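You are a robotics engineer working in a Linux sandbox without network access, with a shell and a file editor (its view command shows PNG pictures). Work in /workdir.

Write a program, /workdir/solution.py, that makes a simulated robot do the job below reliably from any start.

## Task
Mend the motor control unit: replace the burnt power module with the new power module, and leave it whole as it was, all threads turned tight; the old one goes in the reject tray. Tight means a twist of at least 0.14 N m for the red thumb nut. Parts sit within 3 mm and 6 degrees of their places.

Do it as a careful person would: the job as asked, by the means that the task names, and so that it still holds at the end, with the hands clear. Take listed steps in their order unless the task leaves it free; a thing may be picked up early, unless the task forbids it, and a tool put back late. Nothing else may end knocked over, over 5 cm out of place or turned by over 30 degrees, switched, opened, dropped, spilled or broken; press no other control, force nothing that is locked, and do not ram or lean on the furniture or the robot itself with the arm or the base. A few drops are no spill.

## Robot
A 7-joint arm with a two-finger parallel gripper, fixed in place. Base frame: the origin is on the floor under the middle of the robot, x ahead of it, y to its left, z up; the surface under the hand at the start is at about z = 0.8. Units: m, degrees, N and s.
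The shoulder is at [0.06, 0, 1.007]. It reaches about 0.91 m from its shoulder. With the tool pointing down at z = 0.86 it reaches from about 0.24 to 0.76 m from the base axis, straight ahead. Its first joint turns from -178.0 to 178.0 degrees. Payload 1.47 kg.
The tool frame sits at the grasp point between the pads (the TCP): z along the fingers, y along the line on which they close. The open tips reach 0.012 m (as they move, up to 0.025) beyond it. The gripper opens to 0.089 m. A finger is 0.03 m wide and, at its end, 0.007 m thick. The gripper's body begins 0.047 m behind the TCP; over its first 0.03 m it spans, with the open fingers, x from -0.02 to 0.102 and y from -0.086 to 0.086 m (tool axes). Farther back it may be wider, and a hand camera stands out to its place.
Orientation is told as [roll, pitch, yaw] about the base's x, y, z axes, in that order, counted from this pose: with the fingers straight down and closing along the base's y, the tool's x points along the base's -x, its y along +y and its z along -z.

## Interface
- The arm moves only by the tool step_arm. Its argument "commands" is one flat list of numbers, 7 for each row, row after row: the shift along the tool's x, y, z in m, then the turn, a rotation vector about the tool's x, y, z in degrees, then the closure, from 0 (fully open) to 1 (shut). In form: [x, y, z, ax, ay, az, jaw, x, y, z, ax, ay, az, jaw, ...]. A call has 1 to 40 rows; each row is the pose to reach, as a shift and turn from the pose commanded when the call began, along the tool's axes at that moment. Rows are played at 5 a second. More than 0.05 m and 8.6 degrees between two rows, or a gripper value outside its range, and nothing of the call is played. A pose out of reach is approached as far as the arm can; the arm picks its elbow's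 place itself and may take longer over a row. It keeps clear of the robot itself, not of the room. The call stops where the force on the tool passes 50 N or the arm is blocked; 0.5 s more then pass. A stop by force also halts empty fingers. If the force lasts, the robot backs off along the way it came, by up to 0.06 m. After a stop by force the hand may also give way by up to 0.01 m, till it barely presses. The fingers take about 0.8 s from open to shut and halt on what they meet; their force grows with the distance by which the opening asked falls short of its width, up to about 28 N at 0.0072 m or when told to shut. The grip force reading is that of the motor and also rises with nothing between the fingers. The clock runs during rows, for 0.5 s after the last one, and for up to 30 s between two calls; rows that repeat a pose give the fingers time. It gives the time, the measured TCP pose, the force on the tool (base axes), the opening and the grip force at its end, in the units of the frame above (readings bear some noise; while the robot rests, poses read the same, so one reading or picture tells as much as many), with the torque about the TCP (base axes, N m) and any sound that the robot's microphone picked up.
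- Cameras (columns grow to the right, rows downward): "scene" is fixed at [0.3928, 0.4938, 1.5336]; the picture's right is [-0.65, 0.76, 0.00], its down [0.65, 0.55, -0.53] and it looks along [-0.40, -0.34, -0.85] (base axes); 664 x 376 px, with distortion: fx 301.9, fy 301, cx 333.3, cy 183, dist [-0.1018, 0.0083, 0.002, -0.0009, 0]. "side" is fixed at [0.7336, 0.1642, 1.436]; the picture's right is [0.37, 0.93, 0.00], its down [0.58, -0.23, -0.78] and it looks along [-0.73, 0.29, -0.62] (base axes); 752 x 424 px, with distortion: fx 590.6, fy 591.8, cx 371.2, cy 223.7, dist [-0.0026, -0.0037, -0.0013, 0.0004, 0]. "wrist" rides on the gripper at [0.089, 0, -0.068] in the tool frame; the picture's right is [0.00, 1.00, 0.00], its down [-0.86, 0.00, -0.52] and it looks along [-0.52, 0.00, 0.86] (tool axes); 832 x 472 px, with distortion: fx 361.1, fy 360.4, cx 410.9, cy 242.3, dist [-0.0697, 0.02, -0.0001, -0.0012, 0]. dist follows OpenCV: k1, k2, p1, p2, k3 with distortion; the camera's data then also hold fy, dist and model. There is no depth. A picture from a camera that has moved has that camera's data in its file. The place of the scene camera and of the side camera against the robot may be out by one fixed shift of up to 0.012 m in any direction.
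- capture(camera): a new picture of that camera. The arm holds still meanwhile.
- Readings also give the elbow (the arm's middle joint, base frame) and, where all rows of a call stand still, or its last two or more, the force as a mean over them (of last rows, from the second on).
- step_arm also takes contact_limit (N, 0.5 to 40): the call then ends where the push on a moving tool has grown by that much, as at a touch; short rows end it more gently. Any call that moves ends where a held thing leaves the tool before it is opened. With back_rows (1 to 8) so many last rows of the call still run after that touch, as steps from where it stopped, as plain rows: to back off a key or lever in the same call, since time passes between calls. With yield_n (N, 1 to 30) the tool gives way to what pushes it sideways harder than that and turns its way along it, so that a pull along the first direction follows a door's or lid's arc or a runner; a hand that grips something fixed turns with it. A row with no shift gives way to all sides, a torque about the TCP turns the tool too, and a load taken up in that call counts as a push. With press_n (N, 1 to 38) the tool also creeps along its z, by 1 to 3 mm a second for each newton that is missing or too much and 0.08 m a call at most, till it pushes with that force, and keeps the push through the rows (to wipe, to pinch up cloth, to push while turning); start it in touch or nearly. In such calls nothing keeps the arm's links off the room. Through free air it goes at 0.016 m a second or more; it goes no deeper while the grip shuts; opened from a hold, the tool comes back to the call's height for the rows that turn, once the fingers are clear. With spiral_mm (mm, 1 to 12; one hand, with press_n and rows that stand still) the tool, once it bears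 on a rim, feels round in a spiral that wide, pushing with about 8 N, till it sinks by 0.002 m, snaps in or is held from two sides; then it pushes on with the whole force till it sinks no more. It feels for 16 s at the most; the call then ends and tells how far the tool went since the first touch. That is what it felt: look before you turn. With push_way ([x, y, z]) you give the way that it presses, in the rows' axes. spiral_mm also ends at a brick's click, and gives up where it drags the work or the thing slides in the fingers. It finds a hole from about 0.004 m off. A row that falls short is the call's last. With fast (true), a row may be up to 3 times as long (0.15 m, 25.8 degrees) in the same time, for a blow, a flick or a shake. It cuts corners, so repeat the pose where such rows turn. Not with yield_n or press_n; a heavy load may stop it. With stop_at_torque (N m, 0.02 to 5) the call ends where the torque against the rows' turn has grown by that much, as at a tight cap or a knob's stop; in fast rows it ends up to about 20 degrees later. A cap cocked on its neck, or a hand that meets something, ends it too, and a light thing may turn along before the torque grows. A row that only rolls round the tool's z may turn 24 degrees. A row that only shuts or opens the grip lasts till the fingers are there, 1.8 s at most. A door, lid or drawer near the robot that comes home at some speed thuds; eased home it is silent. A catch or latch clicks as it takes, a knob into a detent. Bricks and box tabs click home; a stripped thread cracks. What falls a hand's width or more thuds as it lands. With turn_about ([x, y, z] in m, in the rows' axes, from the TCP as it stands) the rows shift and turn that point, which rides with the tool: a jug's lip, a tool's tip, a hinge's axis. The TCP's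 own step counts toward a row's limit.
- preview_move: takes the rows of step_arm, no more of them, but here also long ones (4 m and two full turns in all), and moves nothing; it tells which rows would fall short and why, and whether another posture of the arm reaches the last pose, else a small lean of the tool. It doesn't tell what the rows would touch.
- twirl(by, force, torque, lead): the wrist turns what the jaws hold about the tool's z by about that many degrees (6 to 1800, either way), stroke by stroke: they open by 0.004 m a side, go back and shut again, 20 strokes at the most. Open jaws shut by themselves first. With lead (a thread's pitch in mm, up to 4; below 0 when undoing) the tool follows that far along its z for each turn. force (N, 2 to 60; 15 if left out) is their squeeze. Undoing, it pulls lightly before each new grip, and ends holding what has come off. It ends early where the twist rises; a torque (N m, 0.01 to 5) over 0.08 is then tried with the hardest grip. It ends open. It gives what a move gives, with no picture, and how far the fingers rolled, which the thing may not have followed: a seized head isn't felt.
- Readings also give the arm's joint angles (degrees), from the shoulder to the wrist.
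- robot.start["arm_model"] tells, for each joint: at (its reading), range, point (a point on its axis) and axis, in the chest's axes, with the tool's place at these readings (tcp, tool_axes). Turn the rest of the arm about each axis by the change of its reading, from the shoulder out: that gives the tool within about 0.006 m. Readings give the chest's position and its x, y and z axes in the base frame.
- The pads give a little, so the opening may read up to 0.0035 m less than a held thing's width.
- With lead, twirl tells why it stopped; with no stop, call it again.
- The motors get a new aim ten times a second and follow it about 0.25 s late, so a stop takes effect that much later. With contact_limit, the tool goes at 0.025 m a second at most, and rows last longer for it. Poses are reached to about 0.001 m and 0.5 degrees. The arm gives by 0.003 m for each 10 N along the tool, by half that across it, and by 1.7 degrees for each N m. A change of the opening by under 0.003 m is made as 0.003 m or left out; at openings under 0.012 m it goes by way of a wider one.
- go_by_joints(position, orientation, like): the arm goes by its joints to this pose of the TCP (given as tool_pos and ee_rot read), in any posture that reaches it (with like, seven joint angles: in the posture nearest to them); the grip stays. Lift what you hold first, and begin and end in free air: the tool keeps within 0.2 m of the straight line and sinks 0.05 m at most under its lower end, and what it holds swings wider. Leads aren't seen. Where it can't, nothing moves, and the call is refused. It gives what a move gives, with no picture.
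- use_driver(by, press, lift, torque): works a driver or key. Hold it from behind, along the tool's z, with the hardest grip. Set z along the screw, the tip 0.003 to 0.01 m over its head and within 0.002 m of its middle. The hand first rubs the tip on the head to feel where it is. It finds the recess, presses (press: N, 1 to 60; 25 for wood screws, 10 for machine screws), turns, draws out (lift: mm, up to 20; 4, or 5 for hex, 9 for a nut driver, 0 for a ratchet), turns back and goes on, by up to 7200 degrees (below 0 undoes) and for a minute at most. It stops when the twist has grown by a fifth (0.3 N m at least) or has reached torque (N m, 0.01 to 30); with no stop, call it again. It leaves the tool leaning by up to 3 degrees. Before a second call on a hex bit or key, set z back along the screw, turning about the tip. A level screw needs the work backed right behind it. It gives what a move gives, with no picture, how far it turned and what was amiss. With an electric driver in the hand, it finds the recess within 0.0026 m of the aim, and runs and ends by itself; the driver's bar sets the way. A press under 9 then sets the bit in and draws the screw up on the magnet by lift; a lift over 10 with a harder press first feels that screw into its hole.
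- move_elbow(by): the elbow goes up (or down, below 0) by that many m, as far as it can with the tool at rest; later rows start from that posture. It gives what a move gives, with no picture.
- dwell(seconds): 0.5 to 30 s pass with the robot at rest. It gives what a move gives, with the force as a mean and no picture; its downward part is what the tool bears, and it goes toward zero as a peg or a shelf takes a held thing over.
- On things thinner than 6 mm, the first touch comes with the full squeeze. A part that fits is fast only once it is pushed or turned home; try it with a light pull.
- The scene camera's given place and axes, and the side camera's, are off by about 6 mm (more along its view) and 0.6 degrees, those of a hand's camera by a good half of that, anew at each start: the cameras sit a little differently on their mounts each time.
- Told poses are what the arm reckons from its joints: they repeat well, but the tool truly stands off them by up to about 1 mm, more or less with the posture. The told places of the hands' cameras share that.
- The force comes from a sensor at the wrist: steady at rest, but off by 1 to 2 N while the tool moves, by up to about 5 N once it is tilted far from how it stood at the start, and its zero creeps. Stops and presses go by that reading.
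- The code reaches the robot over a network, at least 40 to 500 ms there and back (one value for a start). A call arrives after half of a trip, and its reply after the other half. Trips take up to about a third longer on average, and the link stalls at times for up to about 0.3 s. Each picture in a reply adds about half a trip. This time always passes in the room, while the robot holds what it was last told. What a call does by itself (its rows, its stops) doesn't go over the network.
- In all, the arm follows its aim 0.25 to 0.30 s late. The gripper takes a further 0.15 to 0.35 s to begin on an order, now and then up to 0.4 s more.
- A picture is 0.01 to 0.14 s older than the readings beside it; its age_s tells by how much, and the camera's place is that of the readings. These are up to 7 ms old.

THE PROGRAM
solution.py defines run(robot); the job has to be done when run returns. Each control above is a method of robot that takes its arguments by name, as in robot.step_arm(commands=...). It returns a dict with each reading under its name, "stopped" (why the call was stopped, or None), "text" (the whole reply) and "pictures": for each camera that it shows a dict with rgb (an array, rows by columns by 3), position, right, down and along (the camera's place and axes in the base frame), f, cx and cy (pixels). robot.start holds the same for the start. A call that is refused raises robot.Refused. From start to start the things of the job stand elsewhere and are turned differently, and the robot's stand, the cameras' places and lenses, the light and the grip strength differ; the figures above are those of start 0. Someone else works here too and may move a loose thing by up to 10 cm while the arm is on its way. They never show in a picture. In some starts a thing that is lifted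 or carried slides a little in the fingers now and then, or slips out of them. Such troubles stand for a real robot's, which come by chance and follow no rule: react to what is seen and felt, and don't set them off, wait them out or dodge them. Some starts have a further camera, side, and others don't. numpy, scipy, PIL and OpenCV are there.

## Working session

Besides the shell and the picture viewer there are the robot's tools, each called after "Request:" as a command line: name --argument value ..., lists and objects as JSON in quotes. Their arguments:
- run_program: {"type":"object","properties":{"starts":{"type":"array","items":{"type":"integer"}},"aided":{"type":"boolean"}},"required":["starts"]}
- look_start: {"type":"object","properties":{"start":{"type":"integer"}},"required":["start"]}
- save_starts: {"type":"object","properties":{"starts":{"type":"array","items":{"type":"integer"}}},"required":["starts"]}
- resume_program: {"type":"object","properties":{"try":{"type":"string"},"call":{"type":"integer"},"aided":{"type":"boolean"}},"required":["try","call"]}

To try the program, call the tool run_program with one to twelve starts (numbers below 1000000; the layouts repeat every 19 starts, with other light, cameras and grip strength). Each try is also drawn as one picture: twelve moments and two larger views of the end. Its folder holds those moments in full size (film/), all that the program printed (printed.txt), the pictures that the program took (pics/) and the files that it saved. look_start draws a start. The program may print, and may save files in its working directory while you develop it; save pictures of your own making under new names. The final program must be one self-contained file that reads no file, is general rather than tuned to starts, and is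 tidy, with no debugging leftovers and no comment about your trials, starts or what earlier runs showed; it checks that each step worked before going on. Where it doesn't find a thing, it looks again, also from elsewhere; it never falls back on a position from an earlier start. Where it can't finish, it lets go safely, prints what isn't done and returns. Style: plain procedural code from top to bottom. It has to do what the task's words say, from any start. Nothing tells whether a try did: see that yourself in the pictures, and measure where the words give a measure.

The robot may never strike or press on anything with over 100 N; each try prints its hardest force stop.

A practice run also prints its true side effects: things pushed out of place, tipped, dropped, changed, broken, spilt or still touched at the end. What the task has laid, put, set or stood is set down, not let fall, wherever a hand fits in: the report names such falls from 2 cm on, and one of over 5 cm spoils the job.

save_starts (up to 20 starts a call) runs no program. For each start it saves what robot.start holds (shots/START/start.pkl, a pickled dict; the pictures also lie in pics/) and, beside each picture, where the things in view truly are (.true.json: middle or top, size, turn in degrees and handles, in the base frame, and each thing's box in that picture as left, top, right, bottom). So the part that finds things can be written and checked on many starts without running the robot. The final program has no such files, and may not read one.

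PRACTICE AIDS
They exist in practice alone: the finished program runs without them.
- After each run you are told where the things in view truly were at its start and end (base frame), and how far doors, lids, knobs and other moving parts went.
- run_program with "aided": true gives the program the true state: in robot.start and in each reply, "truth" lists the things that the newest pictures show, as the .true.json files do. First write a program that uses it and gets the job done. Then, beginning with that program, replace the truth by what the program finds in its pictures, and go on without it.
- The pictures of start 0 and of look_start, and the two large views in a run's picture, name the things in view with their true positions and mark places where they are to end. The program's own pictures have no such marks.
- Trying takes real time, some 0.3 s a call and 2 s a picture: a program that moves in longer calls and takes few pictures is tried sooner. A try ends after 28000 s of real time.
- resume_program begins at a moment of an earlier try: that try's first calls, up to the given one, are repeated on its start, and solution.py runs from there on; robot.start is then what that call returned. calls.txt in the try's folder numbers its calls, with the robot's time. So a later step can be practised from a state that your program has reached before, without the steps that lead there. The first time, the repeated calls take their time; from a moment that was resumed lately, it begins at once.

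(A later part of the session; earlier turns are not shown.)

Request:
run_program --starts '[1,2,3,5,6,7,17]' --aided true

```text
start 1: the program ran to its end; ended at 760 s after 364 calls; force stops 0; side effects: none; picture: runs/018_start1/film.png
truly, at the start (base frame, m): motor control unit middle [0.335, 0.527, 0.83], turned 20.0 degrees; control unit cover middle [0.335, 0.527, 0.847], turned 20.0 degrees; power module middle [0.425, 0.405, 0.812], turned -111.0 degrees; red thumb nut middle [0.283, 0.507, 0.858], turned 20.0 degrees; red thumb nut middle [0.386, 0.546, 0.858], turned 20.0 degrees; reject tray top [0.526, 0.51, 0.802], turned -4.0 degrees; reject tray middle [0.526, 0.51, 0.808], turned -4.0 degrees
truly, at the end (base frame, m): motor control unit middle [0.228, 0.436, 0.83], turned -36.0 degrees; control unit cover middle [0.229, 0.436, 0.847], turned -36.0 degrees; power module middle [0.221, 0.441, 0.828], turned -36.0 degrees; red thumb nut middle [0.183, 0.468, 0.858], turned 84.0 degrees; red thumb nut middle [0.272, 0.404, 0.858], turned 133.0 degrees; burnt power module middle [0.525, 0.51, 0.814], turned 5.0 degrees; reject tray top [0.526, 0.51, 0.802], turned -4.0 degrees; tested parts tray middle [0.21, 0.705, 0.808], turned 0.0 degrees; parts scale tare button middle [0.077, 0.713, 0.819], slid to -0.0 (shut 0.0, open 0.002); reject tray middle [0.526, 0.51, 0.808], turned -4.0 degrees; flux pen middle [0.271, 0.775, 0.806], turned -90.0 degrees; parts scale middle [0.035, 0.775, 0.809], turned 0.0 degrees; soldering tile middle [0.27, 0.86, 0.803], turned 0.0 degrees; load switch board middle [0.27, 0.864, 0.808], turned 0.0 degrees
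truly, parts that move: parts scale tare button slides from 0 (shut) to 2 (open) mm: -0 at the start, -0 to -0 on the way, -0 at the end; solder reel turns from 0 (shut) to 360 (open) degrees: -0 at the start, -0 to -0 on the way, -0 at the end
Thumb nut tightened to 0.26 N m.
Stopped: the nut is not to be seen. Not done: screw on the second thumb nut.

start 2: the program ran to its end; ended at 655 s after 349 calls; force stops 0; side effects: none; picture: runs/018_start2/film.png
truly, at the start (base frame, m): motor control unit middle [0.285, 0.362, 0.83], turned 11.0 degrees; control unit cover middle [0.285, 0.362, 0.847], turned 11.0 degrees; power module middle [0.446, 0.449, 0.812], turned 136.0 degrees; red thumb nut middle [0.231, 0.352, 0.858], turned 11.0 degrees; red thumb nut middle [0.339, 0.373, 0.858], turned 11.0 degrees; reject tray top [0.325, 0.516, 0.802], turned 17.0 degrees; tested parts tray middle [0.16, 0.555, 0.808], turned 0.0 degrees; parts scale tare button middle [0.027, 0.563, 0.819], slid to -0.0 (shut 0.0, open 0.002); reject tray middle [0.325, 0.516, 0.808], turned 17.0 degrees; flux pen middle [0.221, 0.625, 0.806], turned -90.0 degrees; parts scale middle [-0.015, 0.625, 0.809], turned 0.0 degrees
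truly, at the end (base frame, m): motor control unit middle [0.405, 0.328, 0.83], turned -43.0 degrees; control unit cover middle [0.405, 0.327, 0.847], turned -43.0 degrees; power module middle [0.399, 0.333, 0.828], turned -43.0 degrees; red thumb nut middle [0.364, 0.365, 0.858], turned 4.0 degrees; red thumb nut middle [0.445, 0.291, 0.859], turned 155.0 degrees; burnt power module middle [0.326, 0.515, 0.814], turned 13.0 degrees; reject tray top [0.325, 0.516, 0.802], turned 17.0 degrees; reject tray middle [0.325, 0.516, 0.808], turned 17.0 degrees; iron cord middle [0.472, 0.65, 0.808]; tested parts tray middle [0.16, 0.555, 0.808], turned 0.0 degrees
truly, parts that move: parts scale tare button slides from 0 (shut) to 2 (open) mm: -0 at the start, -0 to -0 on the way, -0 at the end; solder reel turns from 0 (shut) to 360 (open) degrees: -0 at the start, -0 to -0 on the way, -0 at the end
Thumb nut tightened to 0.24 N m.
Stopped: the nut cannot be set down. Not done: screw on the second thumb nut.

start 3: the program ran to its end; ended at 835 s after 340 calls; force stops 0; side effects: none; picture: runs/018_start3/film.png
truly, at the start (base frame, m): motor control unit middle [0.392, 0.344, 0.83], turned 38.0 degrees; control unit cover middle [0.392, 0.344, 0.847], turned 38.0 degrees; power module middle [0.557, 0.358, 0.812], turned -74.0 degrees; red thumb nut middle [0.349, 0.311, 0.858], turned 38.0 degrees; red thumb nut middle [0.436, 0.378, 0.858], turned 38.0 degrees; reject tray top [0.452, 0.508, 0.802], turned -15.0 degrees; tested parts tray middle [0.31, 0.555, 0.808], turned 0.0 degrees; reject tray middle [0.452, 0.508, 0.808], turned -15.0 degrees; parts scale tare button middle [0.177, 0.563, 0.819], slid to -0.0 (shut 0.0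, open 0.002); flux pen middle [0.371, 0.625, 0.806], turned -90.0 degrees; parts scale middle [0.135, 0.625, 0.809], turned 0.0 degrees
truly, at the end (base frame, m): motor control unit middle [0.488, 0.279, 0.83], turned -30.0 degrees; control unit cover middle [0.489, 0.279, 0.847], turned -30.0 degrees; power module middle [0.481, 0.283, 0.828], turned -30.0 degrees; red thumb nut middle [0.44, 0.306, 0.858], turned 74.0 degrees; red thumb nut middle [0.536, 0.252, 0.859], turned 14.0 degrees; burnt power module middle [0.452, 0.508, 0.814], turned 43.0 degrees; reject tray top [0.452, 0.508, 0.802], turned -15.0 degrees; reject tray middle [0.452, 0.508, 0.808], turned -15.0 degrees; tested parts tray middle [0.31, 0.555, 0.808], turned 0.0 degrees
truly, parts that move: parts scale tare button slides from 0 (shut) to 2 (open) mm: -0 at the start, -0 to -0 on the way, -0 at the end; solder reel turns from 0 (shut) to 360 (open) degrees: -0 at the start, -0 to -0 on the way, -0 at the end
Thumb nut tightened to 0.21 N m.
Stopped: the nut cannot be set down. Not done: screw on the second thumb nut.

start 5: the program ran to its end; ended at 709 s after 351 calls; force stops 2, the hardest at 51 N; side effects: none; picture: runs/018_start5/film.png
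truly, at the start (base frame, m): motor control unit middle [0.371, 0.38, 0.83], turned 8.0 degrees; control unit cover middle [0.371, 0.38, 0.847], turned 8.0 degrees; power module middle [0.509, 0.322, 0.812], turned -124.0 degrees; red thumb nut middle [0.317, 0.372, 0.858], turned 8.0 degrees; red thumb nut middle [0.426, 0.388, 0.858], turned 8.0 degrees; reject tray top [0.567, 0.431, 0.802], turned 108.0 degrees; reject tray middle [0.567, 0.431, 0.808], turned 108.0 degrees; tested parts tray middle [0.26, 0.605, 0.808], turned 0.0 degrees
truly, at the end (base frame, m): motor control unit middle [0.367, 0.494, 0.83], turned -80.0 degrees; control unit cover middle [0.367, 0.495, 0.847], turned -80.0 degrees; power module middle [0.365, 0.502, 0.828], turned -80.0 degrees; red thumb nut middle [0.357, 0.549, 0.859], turned -117.0 degrees; red thumb nut middle [0.425, 0.505, 0.806], turned 33.0 degrees; burnt power module middle [0.568, 0.429, 0.814], turned -3.0 degrees; reject tray top [0.567, 0.431, 0.802], turned 108.0 degrees; reject tray middle [0.567, 0.431, 0.808], turned 108.0 degrees; tested parts tray middle [0.26, 0.605, 0.808], turned 0.0 degrees; flux pen middle [0.321, 0.675, 0.806], turned -90.0 degrees; soldering iron middle [0.49, 0.773, 0.838], turned 0.0 degrees; iron cord middle [0.572, 0.7, 0.808]; soldering tile middle [0.32, 0.76, 0.803], turned 0.0 degrees; load switch board middle [0.32, 0.764, 0.808], turned 0.0 degrees; iron stand middle [0.49, 0.783, 0.824], turned 0.0 degrees; parts scale tare button middle [0.127, 0.613, 0.819], slid to -0.0 (shut 0.0, open 0.002)
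truly, parts that move: parts scale tare button slides from 0 (shut) to 2 (open) mm: -0 at the start, -0 to -0 on the way, -0 at the end; solder reel turns from 0 (shut) to 360 (open) degrees: -0 at the start, -0 to -0 on the way, -0 at the end
Stopped: the nut cannot be gripped. Not done: screw on the first thumb nut; screw on the second thumb nut.

start 6: the program ran to its end; ended at 685 s after 319 calls; force stops 0; side effects: none; picture: runs/018_start6/film.png
truly, at the start (base frame, m): motor control unit middle [0.337, 0.436, 0.83], turned 8.0 degrees; control unit cover middle [0.337, 0.436, 0.847], turned 8.0 degrees; power module middle [0.488, 0.38, 0.812], turned 37.0 degrees; red thumb nut middle [0.283, 0.428, 0.858], turned 8.0 degrees; red thumb nut middle [0.391, 0.444, 0.858], turned 8.0 degrees; reject tray top [0.467, 0.641, 0.802], turned 24.0 degrees
truly, at the end (base frame, m): motor control unit middle [0.337, 0.433, 0.83], turned 7.0 degrees; control unit cover middle [0.338, 0.434, 0.847], turned 7.0 degrees; power module middle [0.329, 0.432, 0.828], turned 7.0 degrees; red thumb nut middle [0.282, 0.426, 0.858], turned -135.0 degrees; red thumb nut middle [0.392, 0.44, 0.858], turned -14.0 degrees; burnt power module middle [0.46, 0.638, 0.814], turned 6.0 degrees; reject tray top [0.467, 0.642, 0.802], turned 24.0 degrees; reject tray middle [0.467, 0.642, 0.808], turned 24.0 degrees; tested parts tray middle [0.31, 0.655, 0.808], turned 0.0 degrees; flux pen middle [0.371, 0.725, 0.806], turned -90.0 degrees; parts scale tare button middle [0.177, 0.663, 0.819], slid to -0.0 (shut 0.0, open 0.002); soldering tile middle [0.37, 0.81, 0.803], turned 0.0 degrees; load switch board middle [0.37, 0.814, 0.808],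 turned 0.0 degrees; soldering iron middle [0.54, 0.823, 0.838], turned 0.0 degrees; parts scale middle [0.135, 0.725, 0.809], turned 0.0 degrees; iron cord middle [0.622, 0.75, 0.808]
truly, parts that move: parts scale tare button slides from 0 (shut) to 2 (open) mm: -0 at the start, -0 to -0 on the way, -0 at the end; solder reel turns from 0 (shut) to 360 (open) degrees: -0 at the start, -0 to -0 on the way, -0 at the end
Thumb nut tightened to 0.20 N m.
Stopped: a thumb nut does not come tight. Not done: screw on the second thumb nut.

start 7: the program ran to its end; ended at 682 s after 314 calls; force stops 0; side effects: none; picture: runs/018_start7/film.png
truly, at the start (base frame, m): motor control unit middle [0.311, 0.333, 0.83], turned 40.0 degrees; control unit cover middle [0.311, 0.333, 0.847], turned 40.0 degrees; power module middle [0.565, 0.25, 0.812], turned -85.0 degrees; red thumb nut middle [0.269, 0.298, 0.858], turned 40.0 degrees; red thumb nut middle [0.354, 0.368, 0.858], turned 40.0 degrees; reject tray top [0.409, 0.525, 0.802], turned 3.0 degrees; reject tray middle [0.409, 0.525, 0.808], turned 3.0 degrees; tested parts tray middle [0.26, 0.555, 0.808], turned 0.0 degrees; flux pen middle [0.321, 0.625, 0.806], turned -90.0 degrees
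truly, at the end (base frame, m): motor control unit middle [0.312, 0.328, 0.83], turned 37.0 degrees; control unit cover middle [0.312, 0.329, 0.847], turned 37.0 degrees; power module middle [0.305, 0.323, 0.828], turned 37.0 degrees; red thumb nut middle [0.268, 0.295, 0.858], turned 72.0 degrees; red thumb nut middle [0.356, 0.361, 0.858], turned -77.0 degrees; burnt power module middle [0.408, 0.525, 0.814], turned 42.0 degrees; reject tray top [0.409, 0.525, 0.802], turned 3.0 degrees; reject tray middle [0.409, 0.525, 0.808], turned 3.0 degrees; tested parts tray middle [0.26, 0.555, 0.808], turned 0.0 degrees; flux pen middle [0.321, 0.625, 0.806], turned -90.0 degrees; parts scale tare button middle [0.127, 0.563, 0.819], slid to -0.0 (shut 0.0, open 0.002); soldering iron middle [0.49, 0.723, 0.838], turned 0.0 degrees; soldering tile middle [0.32, 0.71, 0.803], turned 0.0 degrees; load switch board middle [0.32, 0.714, 0.808], turned 0.0 degrees; iron cord middle [0.572, 0.65, 0.808]; parts scale middle [0.085, 0.625, 0.809], turned 0.0 degrees
truly, parts that move: parts scale tare button slides from 0 (shut) to 2 (open) mm: -0 at the start, -0 to -0 on the way, -0 at the end; solder reel turns from 0 (shut) to 360 (open) degrees: -0 at the start, -0 to -0 on the way, -0 at the end
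Thumb nut tightened to 0.24 N m.
Stopped: a thumb nut does not come tight. Not done: screw on the second thumb nut.

start 17: the program ran to its end; ended at 145 s after 98 calls; force stops 0; side effects: none; picture: runs/018_start17/film.png
truly, at the start (base frame, m): motor control unit middle [0.363, 0.471, 0.83], turned 78.0 degrees; control unit cover middle [0.363, 0.471, 0.847], turned 78.0 degrees; power module middle [0.642, 0.404, 0.812], turned 116.0 degrees; red thumb nut middle [0.351, 0.418, 0.858], turned 78.0 degrees; red thumb nut middle [0.374, 0.525, 0.858], turned 78.0 degrees; reject tray top [0.454, 0.622, 0.802], turned -8.0 degrees
truly, at the end (base frame, m): motor control unit middle [0.481, 0.407, 0.83], turned 144.0 degrees; control unit cover middle [0.481, 0.407, 0.847], turned 144.0 degrees; power module middle [0.642, 0.404, 0.812], turned 116.0 degrees; red thumb nut middle [0.526, 0.375, 0.858], turned -43.0 degrees; red thumb nut middle [0.437, 0.439, 0.858], turned 144.0 degrees; reject tray top [0.454, 0.622, 0.802], turned -8.0 degrees; reject tray middle [0.454, 0.622, 0.808], turned -8.0 degrees; tested parts tray middle [0.31, 0.655, 0.808], turned 0.0 degrees; flux pen middle [0.371, 0.725, 0.806], turned -90.0 degrees; parts scale tare button middle [0.177, 0.663, 0.819], slid to -0.0 (shut 0.0, open 0.002); soldering iron middle [0.54, 0.823, 0.838], turned 0.0 degrees; iron cord middle [0.622, 0.75, 0.808]; soldering tile middle [0.37, 0.81, 0.803], turned 0.0 degrees; load switch board middle [0.37, 0.814, 0.808], turned 0.0 degrees; iron stand middle [0.54, 0.833, 0.824], turned 0.0 degrees
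truly, parts that move: parts scale tare button slides from 0 (shut) to 2 (open) mm: -0 at the start, -0 to -0 on the way, -0 at the end
Stopped: the nut is not to be seen. Not done: take off the first thumb nut; take off the second thumb nut; take off the cover; find the socket; put the burnt module in the reject tray; plug in the new module; put the cover back; screw on the first thumb nut; screw on the second thumb nut.
```

```bash
cd /workdir; grep -v "^  \* \(recog\|note\|gues\)" runs/018_start17/log.txt | awk '/^\[4[0-9]\]/{p=1} /^\[5[3-9]\]/{p=0} p' | cut -c1-165; grep PIC runs/018_start17/log.txt | head -12 | cut -c1-80; for s in 1 2 3 5; do echo "-- $s"; grep -B3 -A1 "comes_free True" runs/018_start$s/log.txt | tail -5 | cut -c1-165; done
```

```text
[40] PIC take_hold<take_off_nut ['stopped', 'text', 'taken', 'truth', 'pictures']
[41] settle<take_hold 65.1 (382.4 404.7 898.1) r -0.1 -0.1 -135.1 F 0.2 0.3 0.4 Tz 0.0 w 0.0329 j7 12.2
[42] take_hold<take_off_nut 66.8 (382.3 405.7 878.1) r -0.1 -0.1 -135.1 F 0.0 0.1 0.3 Tz 0.0 w 0.0329 j7 13.1
[43] set_jaws<take_hold 68.0 (382.2 404.4 878.3) r 0.0 0.0 -135.1 F -0.1 -0.9 0.4 Tz -0.01 w 0.0216 j7 13.0
[44] PIC note_hold<take_hold ['stopped', 'text', 'taken', 'truth', 'pictures']
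[45] lift<take_off_nut 69.9 (382.6 405.3 885.7) r 0.3 -0.2 -135.0 F -0.1 2.5 -12.7 Tz 0.04 w 0.0221 j7 13.0
[46] lift<take_off_nut 71.0 (381.7 404.9 904.6) r 0.4 -0.4 -134.9 F -0.4 1.2 -14.2 Tz 0.08 w 0.0228 j7 12.4
  * free_spot nut (462.9 391.7 800.0)
[47] travel<carry_over 72.5 (461.5 391.6 903.7) r 0.3 -0.1 -142.4 F -1.5 1.8 -13.6 Tz -0.03 w 0.0228 j7 13.5
[48] touch_down<put_aside 73.7 (463.4 389.8 902.2) r 0.3 0.2 -142.5 F 0.2 -1.9 -10.7 Tz 0.03 w 0.0223 j7 13.4 stopped in row 2: TOUCH
[49] touch_down<put_aside 74.8 (463.5 390.0 902.4) r 0.4 0.1 -142.4 F 1.2 -1.9 -9.7 Tz 0.0 w 0.0223 j7 13.5 stopped in row 2: TOUCH
[50] touch_down<put_aside 76.2 (463.2 390.6 903.1) r 0.5 0.1 -142.4 F 1.5 -1.3 -10.6 Tz 0.01 w 0.0223 j7 13.5 stopped in row 3: TOUCH
  * touch_down +76.8
  * free_spot nut (482.9 355.7 800.0)
[51] rise<travel 77.0 (462.7 391.6 904.6) r 0.2 0.0 -142.4 F 1.7 -1.2 -10.5 Tz 0.01 w 0.0223 j7 13.4
[52] travel<carry_over 78.3 (481.0 356.5 904.2) r -0.1 -0.1 -146.3 F -1.3 2.2 -13.3 Tz 0.02 w 0.0223 j7 12.1
[2] PIC survey<find_everything ['stopped', 'text', 'taken', 'truth', 'pictures']
[4] PIC survey<find_everything ['stopped', 'text', 'taken', 'truth', 'pictures']
[6] PIC survey<find_everything ['stopped', 'text', 'taken', 'truth', 'pictures']
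[8] PIC calibrate_on_cover<find_everything ['stopped', 'text', 'taken', 'truth',
[11] PIC calibrate_on_cover<find_everything ['stopped', 'text', 'taken', 'truth'
[15] PIC calibrate_on_cover<find_everything ['stopped', 'text', 'taken', 'truth'
[19] PIC calibrate_on_cover<find_everything ['stopped', 'text', 'taken', 'truth'
[22] PIC view_from_above<locate ['stopped', 'text', 'taken', 'truth', 'pictures'
[24] PIC take_hold<take_off_nut ['stopped', 'text', 'taken', 'truth', 'pictures'
[28] PIC note_hold<take_hold ['stopped', 'text', 'taken', 'truth', 'pictures']
[34] PIC view_from_above<locate ['stopped', 'text', 'taken', 'truth', 'pictures'
[36] PIC locate<take_hold ['stopped', 'text', 'taken', 'truth', 'pictures']
-- 1
[108] PIC note_hold<take_hold ['stopped', 'text', 'taken', 'truth', 'pictures']
  * note_hold cover (0.3 -0.1 51.6) [0.99] (332.7 526.6 826.0) y20.7 t0.1 ERR(-1.2 -0.4 0.0) y1 tt0
[109] comes_free<take_off_cover 245.2 (332.3 526.2 881.2) r 0.1 -0.1 -159.3 F 0.0 -0.3 -0.6 Tz -0.01 w 0.0133 j7 50.3
  * comes_free True
[110] lift<take_off_cover 246.9 (332.6 526.3 893.7) r 0.1 -0.1 -159.3 F -0.1 -0.1 -0.6 Tz -0.01 w 0.0133 j7 50.0
-- 2
[119] PIC note_hold<take_hold ['stopped', 'text', 'taken', 'truth', 'pictures']
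  * note_hold cover (0.5 0.0 51.5) [0.98] (286.4 363.3 826.0) y9.9 t0.1 ERR(1.4 0.3 -0.0) y-0 tt0
[120] comes_free<take_off_cover 247.8 (285.7 363.3 881.5) r 0.1 0.0 -169.9 F -0.4 -0.6 -0.8 Tz 0.02 w 0.0132 j7 46.7
  * comes_free True
[121] lift<take_off_cover 249.4 (285.9 363.2 893.2) r 0.1 0.0 -169.9 F -0.7 0.0 -0.5 Tz 0.02 w 0.0132 j7 45.6
-- 3
[114] PIC note_hold<take_hold ['stopped', 'text', 'taken', 'truth', 'pictures']
  * note_hold cover (0.4 -0.2 51.9) [1.0] (390.4 344.8 826.0) y37.2 t0.2 ERR(-0.5 -0.1 -0.0) y0 tt0
[115] comes_free<take_off_cover 285.7 (390.4 344.7 881.1) r 0.1 -0.2 -142.6 F 1.0 -0.4 -0.9 Tz 0.02 w 0.0127 j7 13.4
  * comes_free True
[116] lift<take_off_cover 287.7 (390.5 345.2 893.6) r 0.1 -0.2 -142.6 F 0.1 -0.1 -0.8 Tz -0.01 w 0.0127 j7 12.8
-- 5
[108] PIC note_hold<take_hold ['stopped', 'text', 'taken', 'truth', 'pictures']
  * note_hold cover (0.3 0.1 51.9) [1.0] (370.6 380.2 826.0) y8.2 t0.3 ERR(-0.3 0.2 -0.0) y0 tt0
[109] comes_free<take_off_cover 267.3 (370.6 380.0 881.7) r -0.2 -0.2 -171.5 F 0.1 0.2 -0.9 Tz 0.0 w 0.0128 j7 47.1
  * comes_free True
[110] lift<take_off_cover 269.2 (370.3 380.1 893.4) r -0.2 -0.2 -171.5 F 0.3 0.4 -1.1 Tz -0.01 w 0.0128 j7 46.6
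```

```bash
cd /workdir && for s in 6 7; do echo "-- $s"; awk '/put_on_nut at/{n++} n>=2' runs/018_start$s/log.txt | grep "tighten<put\|start_thr\|measure_stud (\|touch_down\|comes" | cut -c1-200 | sed -E 's/tighten<put_on_nut//; s/ r [-0-9. ]+F/ F/; s/w 0.* j7/j7/' | head -24; done
```

```text
-- 6
  * measure_stud (281.6 426.7 852.0) hole(-0.1 -0.3 0.0) [0.67]
[238] settle<start_thread 439.8 (281.3 426.5 890.9) F -0.4 -0.4 -0.1 Tz 0.0 j7 -117.0
[239] touch_down<start_thread 442.1 (281.1 426.1 884.5) F 0.2 -0.2 0.3 Tz 0.01 j7 -116.7 stopped in row 9: TOUCH
  * touch_down -0.5
[240] start_thread<put_on_nut 449.2 (282.4 425.1 883.7) F 2.2 -1.1 0.3 Tz 0.02 j7 121.3
[241] comes_free<start_thread 450.7 (282.4 425.1 883.7) F 0.6 -0.5 -0.1 Tz -0.02 j7 121.2 stopped in row 5: TOUCH
[242] comes_free<start_thread 451.6 (282.4 425.2 883.7) F 2.2 -1.2 0.1 Tz -0.01 j7 121.2
  * comes_free False
[257]  498.9 (281.5 426.0 880.0) F 0.3 -0.5 -0.4 Tz -0.01 j7 -57.0
[258]  535.7 (281.7 425.5 878.5) F -0.2 -0.3 0.0 Tz 0.0 j7 13.6 fingers rolled: 466.0 strokes: 5 stopped: the twist at the wrist rose to the torque asked 
[259]  536.8 (281.9 425.3 878.5) F -0.3 -0.4 -0.1 Tz 0.0 j7 3.8
[261]  539.3 (281.8 425.5 878.5) F 0.6 0.1 -0.2 Tz 0.27 j7 7.4
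[262]  540.4 (281.8 425.6 878.5) F 0.0 -0.2 -0.4 Tz 0.19 j7 11.2
[263]  541.5 (281.7 425.6 878.5) F 0.3 -0.5 -0.2 Tz 0.2 j7 15.2
[264]  542.5 (281.7 425.6 878.5) F -0.2 -0.4 -0.2 Tz 0.25 j7 19.2
[265]  543.6 (281.7 425.6 878.5) F -0.2 -0.5 -0.2 Tz -0.01 j7 23.1
  * measure_stud (390.1 442.9 852.0) hole(-0.9 -0.2 0.0) [0.77]
[285] settle<start_thread 570.2 (390.0 442.5 890.4) F -0.2 -0.2 -0.3 Tz 0.01 j7 -107.3
[286] settle<start_thread 571.3 (389.9 442.5 890.2) F -0.2 0.1 -0.1 Tz 0.0 j7 -107.3
[287] settle<start_thread 572.3 (390.0 443.4 890.1) F -0.4 -0.1 -0.3 Tz 0.0 j7 -107.2
[288] touch_down<start_thread 574.8 (391.1 443.6 883.9) F 1.9 -1.6 0.4 Tz -0.01 j7 -106.8 stopped in row 9: TOUCH
  * touch_down -0.6
[289] start_thread<put_on_nut 582.0 (390.9 444.1 883.0) F 3.2 2.4 -1.8 Tz 0.02 j7 121.3
[290] comes_free<start_thread 583.3 (390.9 444.0 883.0) F 1.6 1.9 -1.6 Tz -0.01 j7 121.4 stopped in row 3: TOUCH
-- 7
[260] touch_down<put_aside 523.6 (410.7 425.9 838.2) F -0.7 -0.1 0.4 Tz 0.01 j7 -109.4
[261] touch_down<put_aside 526.0 (411.2 426.1 826.6) F -0.7 -0.3 0.6 Tz 0.0 j7 -108.9 stopped in row 9: TOUCH
  * touch_down +0.2
  * measure_stud (351.9 367.5 852.0) hole(-0.2 -0.8 0.0) [0.77]
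[282] settle<start_thread 555.5 (351.6 367.4 891.4) F -0.7 0.0 0.2 Tz 0.0 j7 -118.0
[283] touch_down<start_thread 557.8 (352.5 368.0 884.8) F 0.4 0.5 -1.8 Tz 0.02 j7 -117.7 stopped in row 9: TOUCH
  * touch_down -1.0
[284] start_thread<put_on_nut 564.9 (352.2 368.3 884.1) F -1.0 0.1 0.5 Tz -0.02 j7 121.0
[285] comes_free<start_thread 566.4 (352.2 368.3 884.1) F -1.0 -0.2 0.0 Tz 0.0 j7 120.8 stopped in row 4: TOUCH
[286] comes_free<start_thread 567.2 (352.2 368.3 884.1) F -0.9 -0.2 0.4 Tz -0.01 j7 120.8
  * comes_free False
[301]  615.0 (349.6 371.3 880.8) F -3.2 4.9 0.5 Tz -0.16 j7 -57.3
[302]  667.4 (356.1 361.8 884.4) F -1.0 -0.1 0.5 Tz 0.01 j7 7.5 fingers rolled: 470.0 strokes: 5 stopped: the twist at the wrist rose to the torque asked fo
[303]  669.3 (356.0 361.9 884.4) F -0.8 -0.1 0.4 Tz 0.01 j7 1.9
[305]  671.6 (356.0 361.9 884.4) F -0.7 0.0 0.6 Tz 0.17 j7 5.5
[306]  672.6 (356.1 361.9 884.4) F -0.8 -0.1 0.6 Tz 0.24 j7 9.3
[307]  673.7 (356.2 361.9 884.4) F -0.9 -0.2 0.4 Tz 0.26 j7 13.2
[308]  674.7 (356.2 361.9 884.4) F -0.6 -0.1 0.4 Tz 0.25 j7 17.3
[309]  675.8 (356.3 361.9 884.4) F -0.7 0.0 0.4 Tz 0.22 j7 21.1
```

```bash
cd /workdir && f() { sed -E 's/ r [-0-9. ]+F/ F/; s/w (0.[0-9]+) j7/\1 j7/; s/<(put_on_nut|logged|take_off_nut|tighten)//' | cut -c1-150; }; awk '/^\[28\]/{p=1} /^\[34\]/{p=0} p' runs/018_start17/log.txt | cut -c1-300; echo; awk '/^\[286\]/{p=1} /^\[303\]/{p=0} p' runs/018_start7/log.txt | f; echo; awk '/^\[291\]/{p=1} /^\[310\]/{p=0} p' runs/018_start6/log.txt | f; for s in 1 2 3 5; do echo "-- $s"; grep -B4 "EVENT" runs/018_start$s/log.txt | grep -v "^  File\|^    \|^--\|recog" | head -8 | f; done
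```

```text
[28] PIC note_hold<take_hold ['stopped', 'text', 'taken', 'truth', 'pictures']
  * note_hold nut (0.6 -0.0 26.5) [0.99] (351.4 417.7 852.0) y0.2 t0.1 ERR(0.4 -0.4 -0.0) y0 tt0
[29] take_off_nut<logged 44.9 (351.5 417.6 879.0) r -0.1 0.0 -4.8 F 0.1 -0.7 0.2 Tz 0.01 w 0.0221 j7 -110.6
[30] stroke<take_off_nut 48.4 (350.3 418.2 878.7) r 0.0 0.1 115.0 F -1.9 0.4 0.2 Tz 0.03 w 0.0329 j7 122.4
[31] stroke<take_off_nut 52.2 (351.4 418.4 880.3) r 0.0 0.0 -4.7 F -0.2 0.0 -0.1 Tz 0.0 w 0.0 j7 -110.7
[32] rise<note_slip 53.1 (351.9 417.9 904.9) r 0.1 -0.1 -4.8 F 0.3 0.1 0.4 Tz -0.01 w 0.0 j7 -112.1
  * note_slip EVENT
== STEP take_off_nut at call 32
[33] travel<view_from_above 54.7 (350.8 418.4 904.5) r 0.0 0.0 -4.8 F 0.2 0.3 0.2 Tz 0.01 w 0.0888 j7 -111.9

[286] comes_free<start_thread 567.2 (352.2 368.3 884.1) F -0.9 -0.2 0.4 Tz -0.01 0.0216 j7 120.8
  * comes_free False
[287] set_jaws 568.5 (352.2 368.2 883.2) F 0.1 0.4 0.4 Tz 0.01 0.0324 j7 121.3
[288] put_on_nut 569.3 (352.3 367.7 884.2) F -0.1 1.4 0.7 Tz -0.02 0.0324 j7 121.2
[289] stroke 572.4 (352.4 367.2 883.8) F -0.9 -0.1 0.4 Tz 0.0 0.0329 j7 -117.6
[290] stroke 576.0 (352.3 367.6 883.0) F 0.1 -0.4 0.4 Tz 0.0 0.0221 j7 121.4
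[291] stroke 579.5 (351.7 367.1 883.8) F -0.8 0.2 0.3 Tz 0.01 0.0329 j7 -117.3
[292] stroke 583.1 (352.3 367.7 883.3) F -1.1 -0.6 3.1 Tz 0.0 0.0221 j7 121.6
[293] stroke 586.6 (352.6 366.6 882.8) F -0.6 -0.2 0.6 Tz 0.0 0.0329 j7 -117.1
[294] stroke 590.3 (352.5 367.3 882.8) F 1.8 0.2 2.8 Tz 0.02 0.0216 j7 121.8
[295] stroke 593.7 (352.5 367.3 881.2) F -0.7 -0.2 0.3 Tz 0.0 0.0329 j7 -117.5
[296] stroke 597.4 (352.3 367.8 881.9) F -1.5 -0.1 3.0 Tz 0.02 0.0221 j7 121.4
[297] stroke 600.8 (351.8 367.9 881.7) F -0.7 0.3 0.3 Tz 0.0 0.0329 j7 -117.4
[298] stroke 604.5 (352.4 367.1 881.0) F 1.8 0.3 0.4 Tz 0.02 0.0221 j7 122.1
[299] stroke 607.9 (352.0 367.1 880.1) F -1.2 0.1 0.5 Tz 0.0 0.0329 j7 -118.1
[300] stroke 611.6 (353.6 365.6 879.7) F 1.2 -4.2 0.5 Tz -0.01 0.0216 j7 121.3
[301] tighten 615.0 (349.6 371.3 880.8) F -3.2 4.9 0.5 Tz -0.16 0.0329 j7 -57.3
[302] tighten 667.4 (356.1 361.8 884.4) F -1.0 -0.1 0.5 Tz 0.01 0.0797 j7 7.5 fingers rolled: 470.0 strokes: 5 stopped: the twist at the wrist rose to

[291] comes_free<start_thread 584.2 (390.9 444.0 883.0) F 3.6 2.5 -2.0 Tz -0.01 0.0216 j7 121.5
  * comes_free False
[292] set_jaws 586.1 (391.4 444.2 883.1) F 1.3 0.3 -0.6 Tz 0.0 0.0324 j7 121.6
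[293] put_on_nut 587.0 (390.7 442.9 883.5) F 1.5 1.0 0.5 Tz -0.03 0.0324 j7 121.1
[294] stroke 590.1 (390.2 442.6 883.0) F -0.1 -0.2 0.3 Tz 0.01 0.0328 j7 -106.9
[295] stroke 593.6 (391.2 442.8 882.6) F 2.1 1.9 0.0 Tz 0.02 0.0216 j7 121.1
[296] stroke 597.1 (390.6 441.9 882.7) F -0.2 0.0 -0.1 Tz 0.0 0.0328 j7 -106.9
[297] stroke 600.5 (391.2 442.3 882.5) F 3.4 2.1 0.3 Tz 0.02 0.022 j7 121.5
[298] stroke 604.0 (389.9 442.3 881.6) F -0.4 -0.2 -0.4 Tz 0.0 0.0328 j7 -106.7
[299] stroke 607.5 (391.2 442.2 881.4) F 2.9 2.5 0.3 Tz 0.01 0.0216 j7 121.1
[300] stroke 611.4 (390.3 442.1 881.8) F -0.4 -0.1 0.0 Tz 0.0 0.0328 j7 -106.9
[301] stroke 614.9 (391.6 441.8 881.0) F 1.9 -1.7 1.7 Tz 0.03 0.0216 j7 121.3
[302] stroke 618.6 (390.0 442.0 880.2) F -0.4 0.0 0.0 Tz 0.01 0.0328 j7 -106.7
[303] stroke 622.2 (391.5 441.7 879.6) F 2.6 -1.1 0.3 Tz 0.02 0.022 j7 121.3
[304] stroke 625.9 (390.0 441.9 879.7) F -0.3 -0.4 0.0 Tz 0.01 0.0331 j7 -106.7
[305] stroke 629.5 (391.8 440.8 879.0) F 2.3 -0.9 0.1 Tz 0.01 0.0216 j7 121.5
[306] tighten 632.6 (389.4 446.1 884.6) F -1.8 3.1 7.8 Tz -0.13 0.0328 j7 -50.6
[307] tighten 670.5 (391.9 440.0 883.6) F -0.6 -0.3 -0.6 Tz 0.01 0.0328 j7 19.2 fingers rolled: 476.0 strokes: 5 stopped: the twist at the wrist rose 
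[308] tighten 671.5 (392.0 439.9 883.8) F -0.4 0.1 0.0 Tz 0.0 0.0328 j7 6.3
[309] set_jaws 673.0 (391.8 440.0 883.7) F -0.4 0.0 -0.1 Tz -0.04 0.0216 j7 6.3
-- 1
[294] tighten 659.9 (387.9 545.3 880.0) F -0.9 -0.1 0.3 Tz 0.02 0.0 j7 -12.4 fingers rolled: 400.0 strokes: 3 stopped: the grip shut on nothing
[295] tighten 661.7 (390.7 545.8 880.6) F 2.9 4.5 -1.6 Tz 0.16 0.0332 j7 7.0
[296] set_jaws 663.2 (388.0 545.4 880.4) F -0.7 -0.2 0.3 Tz 0.0 0.0 j7 6.9
[297] rise<note_slip 664.3 (388.2 545.1 905.7) F -1.1 -0.5 0.5 Tz 0.0 0.0 j7 6.5
  * note_slip EVENT
[322] touch_down<put_aside 694.0 (323.6 397.0 910.3) F -0.7 -0.9 -10.7 Tz -0.02 0.0219 j7 31.2 stopped in row 3: TOUCH
  * touch_down +83.9
  * free_spot nut (246.3 402.7 800.0)
-- 2
[296] tighten 594.8 (336.9 380.0 878.6) F -0.4 0.5 -0.5 Tz 0.02 0.0 j7 -49.4 fingers rolled: 1.0 strokes: 1 stopped: the grip shut on nothing
[297] tighten 596.9 (339.2 382.0 879.2) F 4.1 4.3 -1.3 Tz 0.18 0.0333 j7 2.3
[298] set_jaws 598.3 (337.1 380.0 878.1) F -0.3 0.2 -0.7 Tz 0.01 0.0 j7 2.2
[299] rise<note_slip 599.3 (336.3 379.9 905.2) F -0.3 0.4 -0.2 Tz 0.01 0.0 j7 1.0
  * note_slip EVENT
[332] touch_down<put_aside 635.7 (499.6 399.6 902.5) F 1.0 0.6 -10.4 Tz -0.01 0.0215 j7 36.5 stopped in row 2: TOUCH
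[333] touch_down<put_aside 636.8 (499.6 399.6 902.6) F 0.6 0.9 -10.9 Tz 0.01 0.0215 j7 36.4 stopped in row 3: TOUCH
[334] touch_down<put_aside 638.0 (499.5 399.6 902.7) F 0.6 -0.1 -10.8 Tz -0.01 0.0215 j7 36.5 stopped in row 3: TOUCH
-- 3
[291] tighten 755.4 (438.4 376.0 886.9) F 0.2 -0.7 -0.6 Tz -0.01 0.0 j7 -12.8 fingers rolled: 220.0 strokes: 2 stopped: the grip shut on nothing
[292] tighten 757.4 (439.3 377.1 888.6) F 1.0 1.2 2.9 Tz 0.05 0.0329 j7 7.0
[293] set_jaws 759.3 (438.2 376.1 886.6) F 0.2 -0.5 -0.7 Tz 0.0 0.0 j7 6.6
[294] rise<note_slip 760.5 (438.6 376.2 904.6) F 0.4 -1.1 -0.5 Tz 0.0 0.0 j7 6.2
  * note_slip EVENT
[326] touch_down<put_aside 808.9 (596.9 260.5 899.4) F 0.5 -1.6 -10.1 Tz 0.01 0.0217 j7 32.9 stopped in row 2: TOUCH
[327] touch_down<put_aside 810.6 (597.0 260.7 899.4) F 2.1 -1.5 -9.9 Tz 0.02 0.0217 j7 32.9 stopped in row 4: TOUCH
[328] touch_down<put_aside 812.3 (597.2 260.6 899.1) F 2.9 -1.0 -9.2 Tz -0.02 0.0217 j7 32.9 stopped in row 4: TOUCH
-- 5
[234] tighten 543.7 (322.1 370.4 889.9) F 1.2 -2.0 3.1 Tz 0.02 0.0003 j7 -23.7 stopped: the force on the tool passed its limit at 50 N (the readings a
[235] tighten 545.6 (322.2 370.1 890.3) F 0.2 0.6 -0.4 Tz 0.0 0.0328 j7 4.5
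[236] set_jaws 547.3 (322.2 370.6 890.1) F 0.1 0.5 -0.2 Tz -0.01 0.0 j7 4.5
[237] rise<note_slip 548.4 (322.0 370.1 905.1) F 0.3 0.3 -0.8 Tz -0.01 0.0 j7 3.0
  * note_slip EVENT
[263] touch_down<put_aside 584.3 (355.0 542.9 901.8) F -1.5 2.5 -9.8 Tz 0.02 0.0216 j7 43.0 stopped in row 3: TOUCH
  * touch_down +74.8
  * free_spot nut (275.2 528.3 800.0)
```

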